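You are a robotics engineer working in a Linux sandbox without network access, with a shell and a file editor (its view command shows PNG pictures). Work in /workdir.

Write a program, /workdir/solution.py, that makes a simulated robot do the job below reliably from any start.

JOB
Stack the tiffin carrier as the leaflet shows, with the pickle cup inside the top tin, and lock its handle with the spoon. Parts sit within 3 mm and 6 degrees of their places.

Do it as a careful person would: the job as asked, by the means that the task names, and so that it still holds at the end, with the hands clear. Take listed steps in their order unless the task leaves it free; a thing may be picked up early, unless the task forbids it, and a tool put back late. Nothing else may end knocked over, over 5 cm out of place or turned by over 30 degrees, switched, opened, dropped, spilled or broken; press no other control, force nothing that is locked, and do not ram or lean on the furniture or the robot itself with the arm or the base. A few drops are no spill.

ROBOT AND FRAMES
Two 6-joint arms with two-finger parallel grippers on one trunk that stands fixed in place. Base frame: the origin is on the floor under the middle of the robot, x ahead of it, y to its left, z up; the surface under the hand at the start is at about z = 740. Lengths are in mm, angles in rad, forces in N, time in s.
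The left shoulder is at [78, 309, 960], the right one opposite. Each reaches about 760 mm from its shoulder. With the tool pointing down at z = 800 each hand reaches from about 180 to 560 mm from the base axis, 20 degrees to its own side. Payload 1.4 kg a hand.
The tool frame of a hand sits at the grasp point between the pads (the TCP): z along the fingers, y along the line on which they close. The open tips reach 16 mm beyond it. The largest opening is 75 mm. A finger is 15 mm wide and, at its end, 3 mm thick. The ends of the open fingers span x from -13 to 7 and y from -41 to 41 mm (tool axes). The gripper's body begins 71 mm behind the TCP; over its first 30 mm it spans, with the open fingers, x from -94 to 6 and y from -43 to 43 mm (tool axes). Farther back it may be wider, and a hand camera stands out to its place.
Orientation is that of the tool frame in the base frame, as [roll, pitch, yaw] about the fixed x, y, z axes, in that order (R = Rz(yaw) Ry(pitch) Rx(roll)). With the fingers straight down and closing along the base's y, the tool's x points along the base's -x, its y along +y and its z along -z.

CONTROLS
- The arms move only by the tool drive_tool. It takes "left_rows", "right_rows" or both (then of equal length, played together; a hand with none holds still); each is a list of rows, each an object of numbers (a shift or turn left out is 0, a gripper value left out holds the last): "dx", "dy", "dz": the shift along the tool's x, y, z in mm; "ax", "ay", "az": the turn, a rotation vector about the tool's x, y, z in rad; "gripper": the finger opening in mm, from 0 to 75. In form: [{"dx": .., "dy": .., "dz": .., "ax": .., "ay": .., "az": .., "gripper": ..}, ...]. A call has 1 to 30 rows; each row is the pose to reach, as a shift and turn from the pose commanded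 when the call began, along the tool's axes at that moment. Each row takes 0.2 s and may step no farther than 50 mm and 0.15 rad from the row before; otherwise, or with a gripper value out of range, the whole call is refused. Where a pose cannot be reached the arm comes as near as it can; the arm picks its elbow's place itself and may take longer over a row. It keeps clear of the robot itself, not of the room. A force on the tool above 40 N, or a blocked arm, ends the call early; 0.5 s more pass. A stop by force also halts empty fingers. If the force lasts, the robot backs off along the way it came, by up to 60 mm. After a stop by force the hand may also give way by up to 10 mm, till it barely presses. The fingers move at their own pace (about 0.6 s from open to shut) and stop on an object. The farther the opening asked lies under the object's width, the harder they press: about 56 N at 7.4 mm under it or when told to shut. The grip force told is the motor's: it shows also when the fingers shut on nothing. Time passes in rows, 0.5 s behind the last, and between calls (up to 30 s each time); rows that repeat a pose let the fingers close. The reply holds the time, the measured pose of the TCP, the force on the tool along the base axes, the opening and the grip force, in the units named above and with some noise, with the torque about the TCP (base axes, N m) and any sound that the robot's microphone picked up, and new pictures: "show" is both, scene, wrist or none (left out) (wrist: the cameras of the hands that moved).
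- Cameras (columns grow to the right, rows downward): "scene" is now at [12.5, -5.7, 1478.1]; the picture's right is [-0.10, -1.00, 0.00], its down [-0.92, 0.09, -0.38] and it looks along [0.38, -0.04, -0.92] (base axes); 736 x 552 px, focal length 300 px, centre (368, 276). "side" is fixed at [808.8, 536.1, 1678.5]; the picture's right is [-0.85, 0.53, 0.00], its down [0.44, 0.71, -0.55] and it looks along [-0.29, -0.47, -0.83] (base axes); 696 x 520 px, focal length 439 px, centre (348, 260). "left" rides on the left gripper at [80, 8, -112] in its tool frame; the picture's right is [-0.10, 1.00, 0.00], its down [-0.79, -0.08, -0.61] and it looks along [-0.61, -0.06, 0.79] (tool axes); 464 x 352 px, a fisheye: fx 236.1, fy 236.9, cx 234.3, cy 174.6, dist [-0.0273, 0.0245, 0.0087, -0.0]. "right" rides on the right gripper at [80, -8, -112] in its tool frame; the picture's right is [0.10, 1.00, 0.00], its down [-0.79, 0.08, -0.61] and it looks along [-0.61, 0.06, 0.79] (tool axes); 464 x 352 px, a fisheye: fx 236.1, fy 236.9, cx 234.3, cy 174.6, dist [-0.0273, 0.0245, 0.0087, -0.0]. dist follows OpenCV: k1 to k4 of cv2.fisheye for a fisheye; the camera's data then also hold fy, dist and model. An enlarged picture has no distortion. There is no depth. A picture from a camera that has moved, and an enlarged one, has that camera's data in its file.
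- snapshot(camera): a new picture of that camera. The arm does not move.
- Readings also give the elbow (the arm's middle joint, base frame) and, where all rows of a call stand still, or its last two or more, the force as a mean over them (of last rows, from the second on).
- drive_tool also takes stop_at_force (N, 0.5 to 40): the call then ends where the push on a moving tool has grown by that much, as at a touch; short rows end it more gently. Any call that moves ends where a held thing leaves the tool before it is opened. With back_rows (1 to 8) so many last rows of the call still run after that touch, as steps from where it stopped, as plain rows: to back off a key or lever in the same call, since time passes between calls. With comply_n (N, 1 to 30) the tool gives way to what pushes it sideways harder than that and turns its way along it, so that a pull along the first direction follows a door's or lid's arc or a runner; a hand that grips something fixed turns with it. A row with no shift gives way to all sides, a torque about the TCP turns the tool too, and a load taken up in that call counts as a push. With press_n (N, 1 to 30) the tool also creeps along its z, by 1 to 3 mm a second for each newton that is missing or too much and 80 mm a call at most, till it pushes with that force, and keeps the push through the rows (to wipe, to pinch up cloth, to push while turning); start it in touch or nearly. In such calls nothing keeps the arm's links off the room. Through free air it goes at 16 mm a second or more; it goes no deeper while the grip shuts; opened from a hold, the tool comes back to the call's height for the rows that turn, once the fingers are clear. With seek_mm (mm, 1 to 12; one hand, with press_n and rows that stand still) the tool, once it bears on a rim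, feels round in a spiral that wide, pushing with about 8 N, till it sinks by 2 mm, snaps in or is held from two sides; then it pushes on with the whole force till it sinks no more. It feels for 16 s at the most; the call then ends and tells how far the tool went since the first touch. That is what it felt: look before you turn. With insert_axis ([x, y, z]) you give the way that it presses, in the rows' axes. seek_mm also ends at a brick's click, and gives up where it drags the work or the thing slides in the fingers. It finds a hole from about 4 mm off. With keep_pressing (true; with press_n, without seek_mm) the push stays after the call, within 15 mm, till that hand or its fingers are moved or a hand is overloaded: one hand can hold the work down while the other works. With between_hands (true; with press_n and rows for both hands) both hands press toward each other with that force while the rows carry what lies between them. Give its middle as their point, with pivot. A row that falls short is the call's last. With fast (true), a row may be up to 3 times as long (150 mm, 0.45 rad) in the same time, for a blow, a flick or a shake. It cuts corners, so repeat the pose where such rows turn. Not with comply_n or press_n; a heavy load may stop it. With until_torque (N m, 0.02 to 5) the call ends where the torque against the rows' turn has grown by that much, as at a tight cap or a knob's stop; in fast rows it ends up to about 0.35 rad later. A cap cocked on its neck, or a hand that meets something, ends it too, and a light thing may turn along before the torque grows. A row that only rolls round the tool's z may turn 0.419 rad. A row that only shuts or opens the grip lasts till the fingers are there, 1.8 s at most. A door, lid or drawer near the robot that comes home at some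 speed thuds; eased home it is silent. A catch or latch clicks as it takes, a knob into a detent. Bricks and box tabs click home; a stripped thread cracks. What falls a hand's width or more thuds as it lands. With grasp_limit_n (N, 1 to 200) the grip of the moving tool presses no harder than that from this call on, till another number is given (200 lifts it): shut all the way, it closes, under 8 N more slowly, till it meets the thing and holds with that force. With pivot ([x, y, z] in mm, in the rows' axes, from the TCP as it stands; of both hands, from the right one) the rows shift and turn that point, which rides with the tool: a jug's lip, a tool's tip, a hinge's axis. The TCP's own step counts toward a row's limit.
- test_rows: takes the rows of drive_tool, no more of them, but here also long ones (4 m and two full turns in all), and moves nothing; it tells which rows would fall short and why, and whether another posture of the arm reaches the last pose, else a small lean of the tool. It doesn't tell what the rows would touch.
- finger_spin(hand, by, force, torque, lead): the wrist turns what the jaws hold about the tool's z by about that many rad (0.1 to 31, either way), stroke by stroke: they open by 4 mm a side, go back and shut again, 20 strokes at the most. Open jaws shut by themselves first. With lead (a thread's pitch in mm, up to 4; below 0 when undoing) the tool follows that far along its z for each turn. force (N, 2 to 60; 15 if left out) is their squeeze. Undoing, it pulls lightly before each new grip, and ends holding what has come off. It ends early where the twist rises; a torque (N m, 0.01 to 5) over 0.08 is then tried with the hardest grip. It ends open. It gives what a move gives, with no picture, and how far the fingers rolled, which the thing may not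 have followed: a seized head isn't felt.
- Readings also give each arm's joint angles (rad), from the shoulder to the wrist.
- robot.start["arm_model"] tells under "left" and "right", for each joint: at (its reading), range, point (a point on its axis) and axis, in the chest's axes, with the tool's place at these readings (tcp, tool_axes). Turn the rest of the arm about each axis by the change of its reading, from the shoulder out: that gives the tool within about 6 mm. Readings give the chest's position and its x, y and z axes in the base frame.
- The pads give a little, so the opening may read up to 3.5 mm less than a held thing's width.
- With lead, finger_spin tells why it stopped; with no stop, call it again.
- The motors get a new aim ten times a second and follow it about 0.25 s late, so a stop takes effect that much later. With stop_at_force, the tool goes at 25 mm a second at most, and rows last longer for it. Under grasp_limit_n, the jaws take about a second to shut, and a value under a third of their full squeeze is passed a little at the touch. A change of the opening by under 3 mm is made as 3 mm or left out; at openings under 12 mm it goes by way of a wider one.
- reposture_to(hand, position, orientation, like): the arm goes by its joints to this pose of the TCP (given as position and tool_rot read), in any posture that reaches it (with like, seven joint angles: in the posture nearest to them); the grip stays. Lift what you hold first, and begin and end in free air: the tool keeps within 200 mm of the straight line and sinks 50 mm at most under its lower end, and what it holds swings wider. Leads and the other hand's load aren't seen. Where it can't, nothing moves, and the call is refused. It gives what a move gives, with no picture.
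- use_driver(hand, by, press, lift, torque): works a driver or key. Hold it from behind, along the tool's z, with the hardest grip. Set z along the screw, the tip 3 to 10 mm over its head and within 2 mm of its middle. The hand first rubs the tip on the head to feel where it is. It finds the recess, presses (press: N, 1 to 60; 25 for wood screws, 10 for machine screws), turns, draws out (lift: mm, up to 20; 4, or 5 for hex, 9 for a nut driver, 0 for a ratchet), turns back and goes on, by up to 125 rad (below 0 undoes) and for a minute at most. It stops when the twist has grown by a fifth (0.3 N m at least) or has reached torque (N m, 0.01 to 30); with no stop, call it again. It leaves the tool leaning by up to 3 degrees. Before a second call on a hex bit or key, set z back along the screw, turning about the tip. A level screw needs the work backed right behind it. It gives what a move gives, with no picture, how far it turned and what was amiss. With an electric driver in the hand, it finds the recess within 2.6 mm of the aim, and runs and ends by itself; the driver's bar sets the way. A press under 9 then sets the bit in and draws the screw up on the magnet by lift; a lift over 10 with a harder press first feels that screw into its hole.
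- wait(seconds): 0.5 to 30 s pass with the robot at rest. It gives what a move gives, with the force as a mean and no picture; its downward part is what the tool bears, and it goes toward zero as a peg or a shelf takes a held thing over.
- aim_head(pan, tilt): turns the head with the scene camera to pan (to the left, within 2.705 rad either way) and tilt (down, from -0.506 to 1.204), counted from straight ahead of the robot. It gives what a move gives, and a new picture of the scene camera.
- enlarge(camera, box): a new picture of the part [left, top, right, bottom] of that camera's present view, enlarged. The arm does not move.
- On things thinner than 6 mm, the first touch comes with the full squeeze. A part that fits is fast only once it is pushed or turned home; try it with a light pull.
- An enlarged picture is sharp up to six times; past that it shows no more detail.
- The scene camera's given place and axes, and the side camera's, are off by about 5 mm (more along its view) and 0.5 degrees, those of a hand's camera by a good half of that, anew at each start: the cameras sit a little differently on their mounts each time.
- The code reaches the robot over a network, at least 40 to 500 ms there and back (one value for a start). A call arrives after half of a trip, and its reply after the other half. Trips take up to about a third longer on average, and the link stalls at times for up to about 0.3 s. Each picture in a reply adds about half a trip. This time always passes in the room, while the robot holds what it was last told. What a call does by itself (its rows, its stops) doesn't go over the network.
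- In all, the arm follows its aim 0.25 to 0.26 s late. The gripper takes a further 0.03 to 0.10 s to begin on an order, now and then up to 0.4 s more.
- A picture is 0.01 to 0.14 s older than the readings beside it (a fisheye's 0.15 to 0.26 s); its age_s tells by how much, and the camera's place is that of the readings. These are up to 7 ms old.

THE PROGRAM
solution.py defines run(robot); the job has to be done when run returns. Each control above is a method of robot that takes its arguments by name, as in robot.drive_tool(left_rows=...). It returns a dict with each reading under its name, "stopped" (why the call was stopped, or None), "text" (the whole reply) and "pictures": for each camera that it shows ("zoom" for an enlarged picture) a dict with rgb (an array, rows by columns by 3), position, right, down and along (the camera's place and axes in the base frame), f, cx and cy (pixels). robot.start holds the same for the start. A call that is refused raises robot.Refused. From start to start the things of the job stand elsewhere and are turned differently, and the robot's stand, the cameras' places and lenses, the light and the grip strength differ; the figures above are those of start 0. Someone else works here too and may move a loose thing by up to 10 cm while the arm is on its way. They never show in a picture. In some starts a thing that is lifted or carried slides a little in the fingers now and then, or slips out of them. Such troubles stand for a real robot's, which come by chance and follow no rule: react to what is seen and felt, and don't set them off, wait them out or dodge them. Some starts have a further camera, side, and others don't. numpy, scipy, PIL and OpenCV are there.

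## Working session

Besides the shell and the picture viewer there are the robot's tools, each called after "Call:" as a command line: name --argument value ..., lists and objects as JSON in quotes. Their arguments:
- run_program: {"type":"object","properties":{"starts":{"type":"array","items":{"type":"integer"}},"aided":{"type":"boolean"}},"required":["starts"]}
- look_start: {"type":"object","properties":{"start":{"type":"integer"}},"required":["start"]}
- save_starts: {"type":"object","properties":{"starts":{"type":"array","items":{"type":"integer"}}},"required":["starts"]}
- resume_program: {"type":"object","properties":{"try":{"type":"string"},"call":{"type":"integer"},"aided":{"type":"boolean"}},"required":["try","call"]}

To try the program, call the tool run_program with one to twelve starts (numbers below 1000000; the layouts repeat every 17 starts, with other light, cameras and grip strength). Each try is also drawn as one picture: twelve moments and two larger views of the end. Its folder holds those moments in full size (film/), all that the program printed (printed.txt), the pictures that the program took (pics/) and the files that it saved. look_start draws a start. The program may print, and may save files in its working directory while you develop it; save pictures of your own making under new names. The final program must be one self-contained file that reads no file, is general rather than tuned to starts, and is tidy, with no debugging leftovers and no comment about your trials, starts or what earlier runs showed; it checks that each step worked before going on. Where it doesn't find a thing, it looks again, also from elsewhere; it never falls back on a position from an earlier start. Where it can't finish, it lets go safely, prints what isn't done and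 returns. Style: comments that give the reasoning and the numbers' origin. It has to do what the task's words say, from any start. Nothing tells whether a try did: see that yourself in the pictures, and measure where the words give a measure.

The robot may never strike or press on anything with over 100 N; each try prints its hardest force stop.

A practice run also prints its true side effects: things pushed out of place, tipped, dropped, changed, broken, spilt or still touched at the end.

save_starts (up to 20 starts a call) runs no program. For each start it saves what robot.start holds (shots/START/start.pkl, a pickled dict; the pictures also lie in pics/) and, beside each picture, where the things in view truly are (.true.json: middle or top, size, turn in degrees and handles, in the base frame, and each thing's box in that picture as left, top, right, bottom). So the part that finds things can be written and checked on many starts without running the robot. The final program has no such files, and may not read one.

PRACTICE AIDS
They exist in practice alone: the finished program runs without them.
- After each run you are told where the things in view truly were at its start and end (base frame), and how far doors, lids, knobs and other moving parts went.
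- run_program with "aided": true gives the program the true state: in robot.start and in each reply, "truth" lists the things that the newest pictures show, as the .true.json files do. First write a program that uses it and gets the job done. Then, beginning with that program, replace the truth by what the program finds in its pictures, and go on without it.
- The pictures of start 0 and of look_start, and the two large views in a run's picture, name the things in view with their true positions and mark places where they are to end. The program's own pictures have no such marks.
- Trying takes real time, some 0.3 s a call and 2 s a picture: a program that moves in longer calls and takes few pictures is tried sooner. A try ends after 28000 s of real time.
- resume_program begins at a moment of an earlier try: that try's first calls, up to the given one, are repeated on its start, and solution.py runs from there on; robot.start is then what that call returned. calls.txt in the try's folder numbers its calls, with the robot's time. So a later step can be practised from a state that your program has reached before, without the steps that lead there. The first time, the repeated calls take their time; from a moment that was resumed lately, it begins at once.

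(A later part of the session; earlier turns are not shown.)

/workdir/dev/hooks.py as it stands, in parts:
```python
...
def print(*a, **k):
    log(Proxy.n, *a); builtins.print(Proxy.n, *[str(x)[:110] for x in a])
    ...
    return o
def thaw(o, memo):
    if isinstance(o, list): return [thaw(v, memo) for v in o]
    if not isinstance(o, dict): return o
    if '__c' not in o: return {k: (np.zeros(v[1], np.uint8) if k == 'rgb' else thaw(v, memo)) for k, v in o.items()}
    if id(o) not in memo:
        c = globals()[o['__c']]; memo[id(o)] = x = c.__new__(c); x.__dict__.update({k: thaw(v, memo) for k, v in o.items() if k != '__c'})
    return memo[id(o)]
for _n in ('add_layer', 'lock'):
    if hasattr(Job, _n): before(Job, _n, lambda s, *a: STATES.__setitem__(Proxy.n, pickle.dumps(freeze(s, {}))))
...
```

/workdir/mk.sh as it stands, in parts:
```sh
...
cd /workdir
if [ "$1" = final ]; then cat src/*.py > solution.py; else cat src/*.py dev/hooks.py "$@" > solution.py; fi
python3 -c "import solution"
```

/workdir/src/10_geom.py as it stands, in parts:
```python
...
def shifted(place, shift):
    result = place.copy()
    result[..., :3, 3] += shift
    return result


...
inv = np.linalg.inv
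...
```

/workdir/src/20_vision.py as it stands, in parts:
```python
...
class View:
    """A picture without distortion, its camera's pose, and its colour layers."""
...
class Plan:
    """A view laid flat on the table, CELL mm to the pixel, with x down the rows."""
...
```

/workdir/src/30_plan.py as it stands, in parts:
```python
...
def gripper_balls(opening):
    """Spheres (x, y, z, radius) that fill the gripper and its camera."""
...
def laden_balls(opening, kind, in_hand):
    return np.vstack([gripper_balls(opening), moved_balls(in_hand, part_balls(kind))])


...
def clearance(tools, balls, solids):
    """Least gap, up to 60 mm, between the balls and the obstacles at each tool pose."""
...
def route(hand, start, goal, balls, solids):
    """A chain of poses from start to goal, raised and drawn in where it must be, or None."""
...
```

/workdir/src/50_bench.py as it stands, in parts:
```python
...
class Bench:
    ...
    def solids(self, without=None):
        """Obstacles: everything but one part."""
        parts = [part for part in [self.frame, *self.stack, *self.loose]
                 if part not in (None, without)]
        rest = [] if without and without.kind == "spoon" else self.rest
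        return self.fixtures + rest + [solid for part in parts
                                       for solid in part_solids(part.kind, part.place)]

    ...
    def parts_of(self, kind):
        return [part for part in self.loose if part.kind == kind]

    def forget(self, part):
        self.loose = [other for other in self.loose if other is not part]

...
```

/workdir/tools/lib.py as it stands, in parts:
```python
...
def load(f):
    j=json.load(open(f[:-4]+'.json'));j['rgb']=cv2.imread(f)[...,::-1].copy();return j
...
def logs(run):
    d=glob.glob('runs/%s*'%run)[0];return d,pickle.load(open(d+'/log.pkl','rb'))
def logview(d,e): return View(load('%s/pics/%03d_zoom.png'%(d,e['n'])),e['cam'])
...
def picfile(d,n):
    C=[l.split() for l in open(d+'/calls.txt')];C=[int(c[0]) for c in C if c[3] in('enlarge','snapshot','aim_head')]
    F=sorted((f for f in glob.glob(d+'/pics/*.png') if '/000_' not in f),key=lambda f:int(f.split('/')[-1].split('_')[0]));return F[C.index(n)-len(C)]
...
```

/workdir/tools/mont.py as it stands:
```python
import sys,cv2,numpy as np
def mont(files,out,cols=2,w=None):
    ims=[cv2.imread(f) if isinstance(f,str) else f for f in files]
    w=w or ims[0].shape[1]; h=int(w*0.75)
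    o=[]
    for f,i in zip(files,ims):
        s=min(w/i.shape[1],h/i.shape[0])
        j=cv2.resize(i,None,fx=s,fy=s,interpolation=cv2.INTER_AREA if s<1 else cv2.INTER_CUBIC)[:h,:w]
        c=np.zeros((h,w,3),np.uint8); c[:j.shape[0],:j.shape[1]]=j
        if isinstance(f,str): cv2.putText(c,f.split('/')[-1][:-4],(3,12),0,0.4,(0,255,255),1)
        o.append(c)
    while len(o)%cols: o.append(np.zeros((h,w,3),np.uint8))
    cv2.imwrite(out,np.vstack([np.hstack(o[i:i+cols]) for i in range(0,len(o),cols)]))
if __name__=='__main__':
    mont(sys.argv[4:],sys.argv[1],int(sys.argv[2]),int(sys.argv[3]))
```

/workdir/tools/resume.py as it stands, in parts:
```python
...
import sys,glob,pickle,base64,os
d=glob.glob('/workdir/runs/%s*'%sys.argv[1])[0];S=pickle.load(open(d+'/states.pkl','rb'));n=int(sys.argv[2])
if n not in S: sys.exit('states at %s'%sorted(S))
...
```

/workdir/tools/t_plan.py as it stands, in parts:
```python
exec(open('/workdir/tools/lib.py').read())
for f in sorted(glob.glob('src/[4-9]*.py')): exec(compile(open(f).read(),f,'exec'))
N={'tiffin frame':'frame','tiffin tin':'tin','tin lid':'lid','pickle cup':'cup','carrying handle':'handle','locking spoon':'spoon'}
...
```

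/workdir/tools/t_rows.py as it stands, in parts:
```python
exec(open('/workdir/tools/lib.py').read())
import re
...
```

View /workdir/view/a.png

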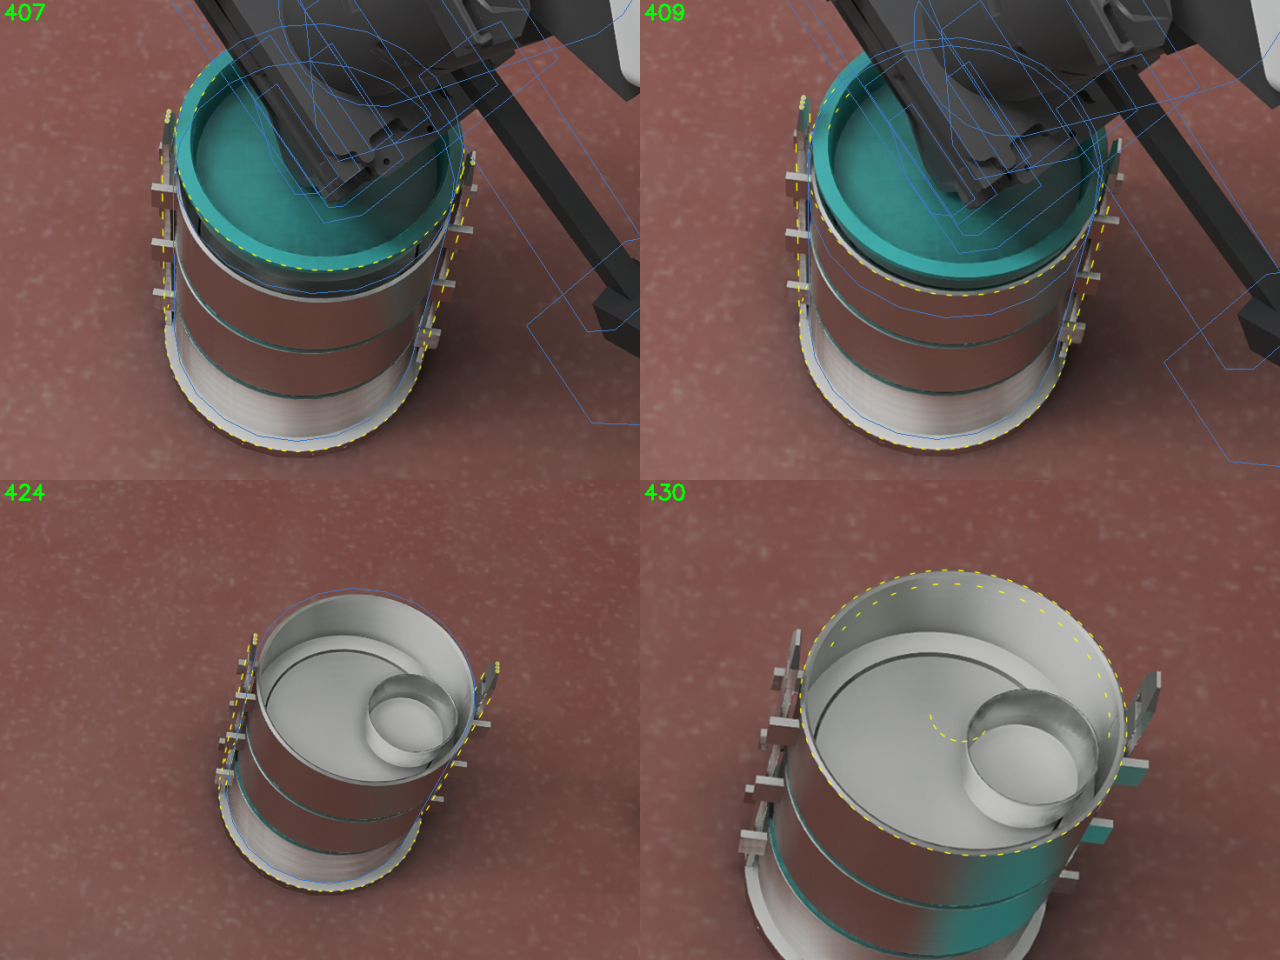

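```bash
cd /workdir && cat > tools/state.py <<'E'
exec(open('/workdir/tools/lib.py').read())
for f in sorted(glob.glob('src/[4-9]*.py')): exec(compile(open(f).read(),f,'exec'))
_h=open('dev/hooks.py').read();exec(_h[_h.index('def thaw'):_h.index('for _n in')])
def state(run,n):
    d=glob.glob('runs/%s*'%run)[0];S=pickle.load(open(d+'/states.pkl','rb'));k=max(k for k in S if k<=n)
    j=thaw(pickle.loads(S[k]),{})
    C=[l.split() for l in open(d+'/calls.txt')];m=max(int(c[0]) for c in C if c[3]=='snapshot' and int(c[0])<=n)
    j.bench.plan=Plan(View(load(picfile(d,m)),j.rig.head));return j
E
cat > /tmp/t.py <<'E'
exec(open('/workdir/tools/state.py').read())
j=state('034_start15',378);b=j.bench;d,L=logs('034_start15')
S=[e for e in L if e['who']=='seen'];T=[e for e in S if e['n']==407][0]['tool'];T0=[e for e in S if e['n']==387][0]['tool']
lid=b.parts_of('lid')[0];print(len(b.layers),[p.kind for p in b.loose]);ih=inv(T0)@lid.place;b.forget(lid)
A=shifted(T,Z*(972-T[2,3]));B=laden_balls(18,'lid',ih)
for a,g,B in((A,shifted(T0,Z*45),B),(shifted(T0,Z*60),j.arms['right'].tool,gripper_balls(36))):
    c=route('right',a,g,B,b.solids());print(len(c));g=clearance(c,B,b.solids())
    for t,x in list(zip(c,g))[::5]: print(t[:3,3],round(x))
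E
python3 /tmp/t.py; ls runs/034_start15/film | head -20
```

```text
6 ['lid', 'handle']
43
[377.7  -7.  972. ] 34
[369.1  12.1 973.3] 36
[352.3  42.8 975.4] 39
[332.6  71.9 977.5] 39
[310.4  99.1 979.6] 52
[297.7 125.8 953.9] 58
[281.1 161.5 910.5] 60
[260.8 196.6 867. ] 42
[236.5 230.9 823.5] 18
96
[225.7 244.2 821.2] 23
[212.4 198.3 855.7] 24
[198.8 152.4 890.2] 22
[184.8 106.7 924.8] 50
[170.4  61.1 959.3] 60
[172.8  28.1 979.8] 60
[224.   -5.9 979.1] 60
[266.8 -47.4 978.6] 60
[300.1 -94.5 978.3] 60
[ 323.3 -145.2  978.2] 60
[ 336.4 -197.3  978.4] 60
[ 339.5 -249.   978.8] 60
[ 333.4 -298.3  979.5] 60
[ 318.9 -343.7  980.4] 60
[ 297.4 -383.9  981.5] 60
[ 270.1 -417.9  982.9] 60
[ 238.7 -445.   984.5] 56
[ 204.7 -464.8  986.4] 51
[ 169.6 -477.5  988.4] 47
[ 148.6 -481.7  989.8] 46
00_0s.png
01_23s.png
02_76s.png
03_125s.png
04_199s.png
05_302s.png
06_474s.png
07_582s.png
08_701s.png
09_829s.png
10_898s.png
11_956s.png
```

```bash
cd /workdir && wc -l src/* dev/*
```

```text
   151 src/10_geom.py
   519 src/20_vision.py
   325 src/30_plan.py
   211 src/40_arm.py
   257 src/50_bench.py
   553 src/60_job.py
   100 dev/hooks.py
  2116 total
```

```bash
cd /workdir && cat src/10_geom.py src/30_plan.py
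```

```text
import contextlib
import itertools

import cv2
import numpy as np
from scipy.spatial.transform import Rotation

# ---------------------------------------------------------------- geometry
# Poses are 4 x 4 matrices in the base frame; lengths in mm, angles in rad.

DEG = np.pi / 180
X, Y, Z = np.eye(3)
FINGERS_DOWN = np.diag([-1.0, 1.0, -1.0])


def rot(vector):
    return Rotation.from_rotvec(vector).as_matrix()


def rotvec(matrix):
    return Rotation.from_matrix(matrix).as_rotvec()


def pose(position, rotation=np.eye(3)):
    result = np.eye(4)
    result[:3, :3], result[:3, 3] = rotation, position
    return result


def level(position, yaw=0.0):
    return pose(position, rot(Z * yaw))


def shifted(place, shift):
    result = place.copy()
    result[..., :3, 3] += shift
    return result


def apply(place, points):
    """Points (n, 3) in the axes of one or many poses, told in the base frame."""
    return points @ np.swapaxes(place[..., :3, :3], -1, -2) + place[..., None, :3, 3]


def yaw_of(place):
    return np.arctan2(place[1, 0], place[0, 0])


def tilt_of(place):
    return np.arccos(np.clip(place[2, 2], -1, 1))


def wrap(angle, period=2 * np.pi):
    return (angle + period / 2) % period - period / 2


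def norm(vectors):
    return np.linalg.norm(vectors, axis=-1)


def unit(vectors):
    return vectors / np.maximum(norm(vectors), 1e-9)[..., None]


def turn_onto(a, b):
    """The smallest rotation that takes the direction a to the direction b."""
    axis = np.cross(a, b)
    return rot(unit(axis) * np.arctan2(norm(axis), a @ b))


def tool_axes(yaw, lean, roll=0.0):
    """Fingers down, leant about the closing line so that they point toward yaw."""
    return rot(Z * yaw) @ rot(X * roll) @ rot(-Y * lean) @ FINGERS_DOWN


def offset(a, b):
    """The shift and the turn, along the base axes, that lead from the pose a to the pose b."""
    return b[:3, 3] - a[:3, 3], rotvec(b[:3, :3] @ a[:3, :3].T)


def apart(a, b, loose=np.zeros(3)):
    """How far two poses differ, in mm, counting only half along the loose direction.

    A degree counts as 1 mm, as it does at a tin's rim.
    """
    shift, turn = offset(a, b)
    return max(norm(shift - 0.5 * loose * (shift @ loose)), norm(turn) / DEG)


def between(a, b, share):
    shift, turn = offset(a, b)
    return pose(a[:3, 3] + share * shift, rot(share * turn) @ a[:3, :3])


inv = np.linalg.inv

# -------------------------------------------------------------- kinematics
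# Link lengths and ranges are those of robot.start["arm_model"]. The joints here are
# swing, shoulder, elbow bend, wrist pitch, wrist side and roll, alike for both arms.

ARM_FOOT = {"left": np.array([60.0, 300.0, 960.0]), "right": np.array([60.0, -300.0, 960.0])}
SHOULDER_OUT, UPPER_ARM, FOREARM, WRIST_DROP = 20.0, 264.0, 252.24, 74.0
WRIST_IN_TOOL = np.array([-44.0, 0.0, -166.3])
FOREARM_KINK = 0.2402
JOINT_LOW = np.array([-2.58, -1.536, 0.2, -1.536, -1.536, -2.059])  # bend 0 is singular
JOINT_HIGH = np.array([2.58, 2.059, 2.81, 1.536, 1.536, 2.059])


def joints_for(hand, tools):
    """Joint angles for one or many tool poses; too far away shows as bend 0."""
    axes = tools[..., :3, :3]
    wrist = tools[..., :3, 3] + axes @ WRIST_IN_TOOL - ARM_FOOT[hand]
    swing = np.arctan2(wrist[..., 1], wrist[..., 0])
    c, s = np.cos(swing)[..., None], np.sin(swing)[..., None]
    upright = axes @ FINGERS_DOWN
    outward = c * upright[..., 0, :] + s * upright[..., 1, :]
    sideways = c * upright[..., 1, :] - s * upright[..., 0, :]
    pitch = np.arctan2(outward[..., 2], upright[..., 2, 2])
    side = -np.arcsin(np.clip(sideways[..., 2], -1, 1))
    roll = np.arctan2(sideways[..., 0], sideways[..., 1])
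    out = norm(wrist[..., :2]) + WRIST_DROP * np.sin(pitch) - SHOULDER_OUT
    up = wrist[..., 2] + WRIST_DROP * np.cos(pitch)
    cosine = (out**2 + up**2 - UPPER_ARM**2 - FOREARM**2) / (2 * UPPER_ARM * FOREARM)
    bend = np.arccos(np.clip(cosine, -1, 1))
    shoulder = np.arctan2(out, up) - np.arctan2(
        FOREARM * np.sin(bend), UPPER_ARM + FOREARM * np.cos(bend))
    wrist_pitch = pitch - shoulder - bend - FOREARM_KINK + np.pi
    return np.stack([swing, shoulder, bend, wrist_pitch, side, roll], axis=-1)


def tools_at(hand, joints):
    """Tool poses for rows of joint angles."""
    swing, shoulder, bend, wrist_pitch, side, roll = np.atleast_2d(joints).T
    pitch = wrist_pitch + shoulder + bend + FOREARM_KINK - np.pi
    out = (SHOULDER_OUT + UPPER_ARM * np.sin(shoulder) + FOREARM * np.sin(shoulder + bend)
           - WRIST_DROP * np.sin(pitch))
    up = (UPPER_ARM * np.cos(shoulder) + FOREARM * np.cos(shoulder + bend)
          - WRIST_DROP * np.cos(pitch))
    wrist = ARM_FOOT[hand] + np.column_stack([out * np.cos(swing), out * np.sin(swing), up])
    axes = (rot(np.outer(swing, Z)) @ rot(np.outer(pitch, Y)) @ rot(np.outer(side, X))
            @ rot(np.outer(roll, Z)) @ FINGERS_DOWN)
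    tools = np.tile(np.eye(4), (len(swing), 1, 1))
    tools[:, :3, :3], tools[:, :3, 3] = axes, wrist - axes @ WRIST_IN_TOOL
    return tools


def joint_room(hand, tools):
    """How far (rad) the tightest joint is from its end at these poses."""
    joints = joints_for(hand, tools)
    return np.minimum(joints - JOINT_LOW, JOINT_HIGH - joints).min(axis=-1)


# ---------------------------------------------------------------- planning
# The gripper's shape, in tool axes, is from the task's figures and from side views: a
# finger is a triangle with a 12 mm tip at z = 16, upright on its +x side and slanting on
# the other, and it thickens from 3 mm at the tip to 26 mm at its root.


def finger_section(z):
    """A finger's least x and its thickness at this z."""
    return (np.interp(z, (-64, -50, -31, 16), (-94, -90, -50, -7)),
            np.interp(z, (-55, -12, 16), (26, 8, 3)))


def corners(middle, half):
    return np.add(middle, np.multiply(half, list(itertools.product((-1, 1), repeat=3))))


def drum(radius, low, high, middle=(0, 0, 0)):
    return np.vstack([ring(radius, z, 0, count=20)[:, :3] for z in (low, high)]) + middle


def gripper_balls(opening):
    """Spheres (x, y, z, radius) that fill the gripper and its camera."""
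    balls = []
    for z in (13, 6, -2, -11, -21, -32, -44, -56):
        back, thickness = finger_section(z)
        radius = max(thickness / 2, 3)
        for x in np.linspace(back + radius, 5 - radius, int((5 - back) / (1.2 * radius + 5)) + 1):
            balls += [(x, s * (opening + thickness) / 2, z, radius) for s in (-1, 1)]
    balls += [(x, y, -79, 14) for x in np.linspace(-83, -5, 6) for y in (-30, -10, 10, 30)]
    balls += [(-44, 0, z, 32) for z in (-110, -135, -166)]
    balls += [(x, 0, -124, 11) for x in range(-5, 75, 14)] + [(89, 0, -124, 25)]
    return np.array(balls, float)


def gripper_bodies(opening, fingers_only=False):
    """Convex bodies, 2 mm oversize, that cover the gripper in a picture."""
    bodies = []
    for s, levels in itertools.product((-1, 1), ((18, -12), (-12, -31), (-31, -50, -66))):
        bodies.append(np.array([(x, s * y, z) for z in levels
                                for x in (finger_section(z)[0] - 2, 7)
                                for y in (opening / 2 - 1, opening / 2 + 2 + finger_section(z)[1])]))
    bodies.append(corners((-44, 0, -79), (52, 46, 15)))
    if not fingers_only:
        bodies += [drum(33, -200, -90, (-44, 0, 0)), corners((30, 0, -124), (50, 13, 8)),
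                   corners((89, 0, -124), (20, 24, 20))]
    return bodies


def part_body(kind):
    """Points whose hull holds the part."""
    if kind == "handle":
        return np.vstack([corners((0, 0, 2.5), (71, 14, 2.5)), corners((0, 0, 23), (9, 32, 23))])
    if kind == "spoon":
        return np.vstack([corners((0, 0, 0), (100, 2.5, 2.5)), corners((BOWL, 0, -2), (15, 14, 3))])
    body = drum(RADIUS[kind], 0, HEIGHT[kind])
    if kind == "tin":
        return np.vstack([body, corners((0, 0, 36), (64, 11, 7))])
    if kind == "frame":
        return np.vstack([body, corners((0, 0, POST_TOP), (60, 7, 0))])
    return body


def part_balls(kind):
    if kind == "spoon":
        return np.array([(x, 0, 0, 12 if x > 60 else 4) for x in np.linspace(-96, 88, 12)])
    if kind == "handle":
        return np.array([(x, y, 5, 6) for x in np.linspace(-66, 66, 9) for y in (-9, 9)]
                        + [(0, y, z, 10) for y in (-24, 24) for z in (10, 36)])
    points = [drum(RADIUS[kind] - 6, 7, max(HEIGHT[kind] - 7, 7)), [(0, 0, 7)]]
    if kind == "tin":
        points.append(corners((0, 0, 36), (58, 5, 0))[::2])
    if kind == "frame":
        points.append([(x, 0, z) for x in (-POST_X, POST_X) for z in range(30, 180, 20)])
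    return np.pad(np.vstack(points), ((0, 0), (0, 1)), constant_values=7.0)


def moved_balls(place, balls):
    return np.column_stack([apply(place, balls[:, :3]), balls[:, 3]])


def laden_balls(opening, kind, in_hand):
    return np.vstack([gripper_balls(opening), moved_balls(in_hand, part_balls(kind))])


class Solid:
    """An obstacle: a box, or with a bore an upright tube (bore 0: a cylinder)."""

    def __init__(self, place, middle, half, bore=None):
        self.place, self.half, self.bore = place @ pose(middle), np.array(half, float), bore

    def distance(self, points):
        local = np.abs((points - self.place[:3, 3]) @ self.place[:3, :3])
        if self.bore is None:
            beyond = local - self.half
        else:
            radius = np.hypot(local[..., 0], local[..., 1])
            wall = np.maximum(radius - self.half[0], self.bore - radius)
            beyond = np.stack([wall, local[..., 2] - self.half[2]], axis=-1)
        return norm(np.maximum(beyond, 0)) + np.minimum(beyond.max(axis=-1), 0)


def block(x0, x1, y0, y1, z0, z1):
    low, high = np.array([x0, y0, z0]), np.array([x1, y1, z1])
    return Solid(np.eye(4), (low + high) / 2, (high - low) / 2)


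def part_solids(kind, place):
    if kind == "handle":
        return [Solid(place, (0, 0, 2.5), (71, 14, 2.5)), Solid(place, (0, 0, 23), (9, 32, 23))]
    if kind == "spoon":
        return [Solid(place, (0, 0, -8), (100, 20, 14))]  # with the rest under it
    radius, half = RADIUS[kind], HEIGHT[kind] / 2
    solids = [Solid(place, Z * half, (radius, radius, half), 53 if kind == "tin" else 0)]
    for s in (-1, 1):
        if kind == "tin":
            solids.append(Solid(place, (59 * s, 0, 36), (5, 11, 7)))
        if kind == "frame":
            solids.append(Solid(place, (POST_X * s, 0, POST_TOP / 2), (1.5, 7, POST_TOP / 2)))
    return solids


# The robot's mounting plate, head column and arm feet, from the head camera's pictures. The
# plate has 12 mm added, by which the robot itself keeps off it.
ROBOT = [block(-80, 162, -440, 440, 785, 860), Solid(np.eye(4), (0, 0, 1200), (50, 50, 400), 0)]
ROBOT += [Solid(np.eye(4), foot, (50, 50, 120), 0) for foot in ARM_FOOT.values()]


def clearance(tools, balls, solids):
    """Least gap, up to 60 mm, between the balls and the obstacles at each tool pose."""
    points, radii = apply(tools, balls[:, :3]), balls[:, 3]
    # Fingertips and held parts may come right down to the table; larger balls may not.
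    gaps = (points[..., 2] - radii - TABLE + np.where(radii < 13, 25, 0)).min(axis=1)
    middles = points.mean(axis=1)
    extent = (norm(balls[:, :3] - balls[:, :3].mean(axis=0)) + radii).max()
    for solid in solids:
        near = solid.distance(middles) < extent + 60
        if near.any():
            gaps[near] = np.minimum(gaps[near], (solid.distance(points[near]) - radii).min(axis=1))
    return np.minimum(gaps, 60)


class Grasp:
    """A way to hold a part. Grasps of one family differ only by the part's symmetry."""

    def __init__(self, kind, family, point, depth, yaw, lean, cost, roll=0.0, span=None):
        """The fingers' lowest corner lies depth under the point, their overlap centred on it."""
        self.family, self.cost = (family, lean), cost
        self.width, self.opening = span or SPANS[kind]
        axes = tool_axes(yaw, lean, roll)
        down, ahead = rot(Y * lean) @ Z, rot(Y * lean) @ X
        outline = np.array([(5, 0, -64), (5, 0, 16), (-7, 0, 16), (-50, 0, -31)], float)
        rise = (outline[1] - outline) @ down
        middle = (np.interp(depth, rise[1::-1], outline[1::-1] @ ahead)
                  + np.interp(depth, rise[1:], outline[1:] @ ahead)) / 2
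        self.pad = middle * ahead + (outline[1] @ down - depth) * down
        self.tool = pose(point - axes @ self.pad, axes)  # in the part's axes
        # The way in has two stops: just over the part, and before that one drawn back along
        # the fingers, from where the hand's camera sees the part beyond the fingertips.
        top = POST_TOP if kind == "frame" else HEIGHT[kind]
        back = -Z / np.cos(lean)
        over = (back if kind == "frame" else -down) * (top - point[2] + depth + 8)
        self.way_in = np.array([pose(over + 32 * back), pose(over), np.eye(4)])


# The opening that the fingers read on each part, and the opening with which they come to it.
SPANS = {"tin": (3.2, 22), "frame": (2.7, 24), "lid": (18.4, 36), "cup": (44.5, 58),
         "handle": (17.5, 38), "spoon": (4.5, 15)}


def grasps_of(kind):
    """Ways to hold a part, each with a cost; a strong lean is for reach only."""
    def leans(*degrees, best=15):
        return [(d * DEG, ((d - best) / 22) ** 2) for d in degrees]

    grasps, half_turns = [], (0, np.pi)
    if kind == "tin":  # by the wall, clear of the lugs
        for angle, flip, way, (lean, cost) in itertools.product(
                np.arange(50, 131, 10) * DEG, half_turns, (-1, 1), leans(0, 10, 20, 30, 40, 50)):
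            grasps.append(Grasp(kind, (angle, way), rot(Z * (angle + flip)) @ (54, 0, 41), 15,
                                angle + flip + way * np.pi / 2, lean, cost))
    elif kind == "frame":  # by a post's faces or its edges, under the window
        for flip, (lean, cost) in itertools.product(half_turns, leans(0, 10, 20, 30, 40, 50)):
            post = rot(Z * flip) @ (POST_X, 0, 150)
            for yaw in (-90, 90):
                grasps.append(Grasp(kind, yaw, post, 16, flip + yaw * DEG, lean, cost))
            for yaw in (0, 180):
                grasps.append(Grasp(kind, yaw, post, 16, flip + yaw * DEG, lean, cost + 2,
                                    span=(13.5, 36)))
    elif kind in ROUND:  # the lid by its knob, the cup across
        z, depth = (10.5, 5.5) if kind == "lid" else (19, 8)
        for yaw, (lean, cost) in itertools.product(
                np.arange(0, 360, 10) * DEG, leans(10, 20, 30, 38)):
            grasps.append(Grasp(kind, None, Z * z, depth, yaw, lean, cost))
    elif kind == "bowl":  # the spoon by its bowl's rim, where it can pivot up and down
        for roll, (lean, cost) in itertools.product((-10, 0, 10), leans(0, 10, 20, 30)):
            grasps.append(Grasp("spoon", roll, X * BOWL, 7, np.pi, lean,
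                                cost + (roll / 15) ** 2, roll * DEG, span=(26.5, 42)))
    elif kind == "handle":  # by the top of the arch, across it or from end to end
        for flip, (lean, cost) in itertools.product(half_turns, leans(0, 10, 20, 30, 40, best=5)):
            grasps += [Grasp(kind, "across", Z * 41, 9, flip + np.pi / 2, lean, cost),
                       Grasp(kind, "along", Z * 39, 8, flip, lean, cost + 3, span=(63, 75))]
    else:
        # The spoon by its shank, as near the bowl as the rest's block at x = 31 allows; rolled
        # where the robot's plate is in the way. It may be let go rolled by under 30 degrees,
        # and still settles bowl up on the flats of its shank; so a family spans 22.5 degrees.
        for most, less, (lean, cost) in itertools.product(
                (-15, -7.5, 7.5), (0, 7.5, 15, 22.5), leans(0, 10, 20, 30, best=22)):
            roll = most - less
            grasps.append(Grasp(kind, most, X * 18, 4.5, np.pi, lean,
                                cost + ((roll + 8) / 30) ** 2 - most / 30, -roll * DEG))
    return grasps


GRASPS = {kind: grasps_of(kind) for kind in [*HEIGHT, "bowl"]}
LEAST_ROOM, LEAST_GAP = 0.14, 5.0  # rad to a joint's end, mm to an obstacle


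def strain(hand, sweeps, balls, solids):
    """Cost of each of many short moves (moves, poses, 4, 4); infinite where one can't be made.

    The tool is up to 6 degrees from where it reads, so joints need room left to correct that.
    """
    room = joint_room(hand, sweeps).min(axis=1)
    cost = np.full(len(sweeps), np.inf)
    able = room > LEAST_ROOM
    if able.any():
        gap = clearance(sweeps[able].reshape(-1, 4, 4), balls, solids)
        gap = gap.reshape(able.sum(), -1).min(axis=1)
        bend = joints_for(hand, sweeps[able])[..., 2].min(axis=1)
        spare = (UPPER_ARM + FOREARM) * (1 - np.cos(bend / 2))  # reach left, in mm
        cost[able] = np.where((gap > LEAST_GAP) & (spare > 18),
                              3 * np.exp((LEAST_ROOM - room[able]) / 0.09)
                              + 4 * np.exp((LEAST_GAP - np.maximum(gap, 0)) / 6)
                              + 4 * np.exp((18 - spare) / 12), np.inf)
    return cost


def best_by_family(hand, kind, place, solids, entry=None, further_cost=lambda grasp: 0):
    """For each family, (cost, grasp) of its best grasp on a part at this place.

    entry lists the shifts from the place through which the held part has to come to it.
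    """
    best = {}
    for opening in {grasp.opening for grasp in GRASPS[kind]}:
        grasps = [grasp for grasp in GRASPS[kind] if grasp.opening == opening]
        sweeps = place @ np.array([grasp.tool @ grasp.way_in for grasp in grasps])
        if entry is not None:
            ends = np.vstack([entry, 0 * Z])
            sweeps = np.stack([shifted(sweeps[:, -1], shift)
                               for shift in [*ends, *(ends[1:] + ends[:-1]) / 2]], axis=1)
        for grasp, cost in zip(grasps, strain(hand, sweeps, gripper_balls(opening), solids)):
            lowest = best.get(grasp.family, (np.inf,))[0]
            if cost < lowest and (cost := cost + further_cost(grasp)) < lowest:
                best[grasp.family] = cost, grasp
    return best


def swung(hand, a, b, count):
    """Poses from a to b that swing round the arm's foot, which keeps them in its reach."""
    ends = []
    for tool in (a, b):
        wrist = apply(tool, WRIST_IN_TOOL[None])[0] - ARM_FOOT[hand]
        swing = np.arctan2(wrist[1], wrist[0])
        angles = Rotation.from_matrix(rot(-Z * swing) @ tool[:3, :3] @ FINGERS_DOWN).as_euler("ZXY")
        ends.append([swing, norm(wrist[:2]), wrist[2], *angles])
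    swing, out, up, yaw, roll, pitch = np.linspace(*ends, count).T
    axes = Rotation.from_euler("ZXY", np.c_[yaw + swing, roll, pitch]).as_matrix() @ FINGERS_DOWN
    tools = np.tile(np.eye(4), (count, 1, 1))
    tools[:, :3, :3] = axes
    tools[:, :3, 3] = (ARM_FOOT[hand] + np.c_[out * np.cos(swing), out * np.sin(swing), up]
                       - axes @ WRIST_IN_TOOL)
    return tools


def effort(tools):
    """Running length of a chain of poses, a radian counting as 300 mm."""
    turns = rotvec(tools[1:, :3, :3] @ np.swapaxes(tools[:-1, :3, :3], 1, 2))
    steps = np.maximum(norm(np.diff(tools[:, :3, 3], axis=0)), 300 * norm(turns))
    return np.r_[0, np.cumsum(steps)]


def paced(chain, stride):
    """Poses along a chain, stride mm apart at most, starting and ending gently."""
    along = effort(chain)
    count = int(np.ceil(along[-1] / stride))
    steps = np.ones(1) if count < 2 else np.r_[0.4, np.ones(count - 1), 0.55, 0.25]
    rows = []
    for length in np.cumsum(steps) / steps.sum() * along[-1]:
        index = np.interp(length, along, np.arange(len(chain)))
        low = min(int(index), len(chain) - 2)
        rows.append(between(chain[low], chain[low + 1], index - low))
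    return rows


def route(hand, start, goal, balls, solids):
    """A chain of poses from start to goal, raised and drawn in where it must be, or None."""
    def leg(a, b):
        return swung(hand, a, b, int(effort(swung(hand, a, b, 5))[-1] / 12) + 2)

    def detours(end):
        inward = unit((ARM_FOOT[hand] - end[:3, 3]) * [1, 1, 0])
        rises = {0} | {z - end[2, 3] for z in (860, 915, 950, 980, 1010) if z > end[2, 3]}
        sidesteps = [inward * back for back in (0, 60, 130, 220, -60)]
        sidesteps += [X * 80 + Y * 140 * np.sign(ARM_FOOT[hand][1])]  # round the back of a post
        ways = [leg(end, shifted(end, Z * up + step)) for up in sorted(rises) for step in sidesteps]
        gap = min(clearance(end[None], balls, solids)[0], 20) - 4
        return [way for way in ways if joint_room(hand, way).min() > room
                and clearance(way, balls, solids).min() > gap]

    room = min(joint_room(hand, np.array([start, goal])).min() - 0.02, 0.05)
    pairs = sorted(itertools.product(detours(start), detours(goal)),
                   key=lambda p: sum(norm(a[:3, 3] - b[:3, 3]) for a, b in (
                       (start, p[0][-1]), (p[0][-1], p[1][-1]), (p[1][-1], goal))))
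    best, best_gap = None, 8.0
    for leaving, arriving in pairs:
        middle = leg(leaving[-1], arriving[-1])
        if joint_room(hand, middle).min() > room:
            gap = clearance(middle, balls, solids).min()
            if gap > best_gap:
                best, best_gap = np.concatenate([leaving, middle, arriving[::-1]]), gap + 1
            if gap > 26:  # covers the arm's sag and the cameras' error together
                break
    return best
```

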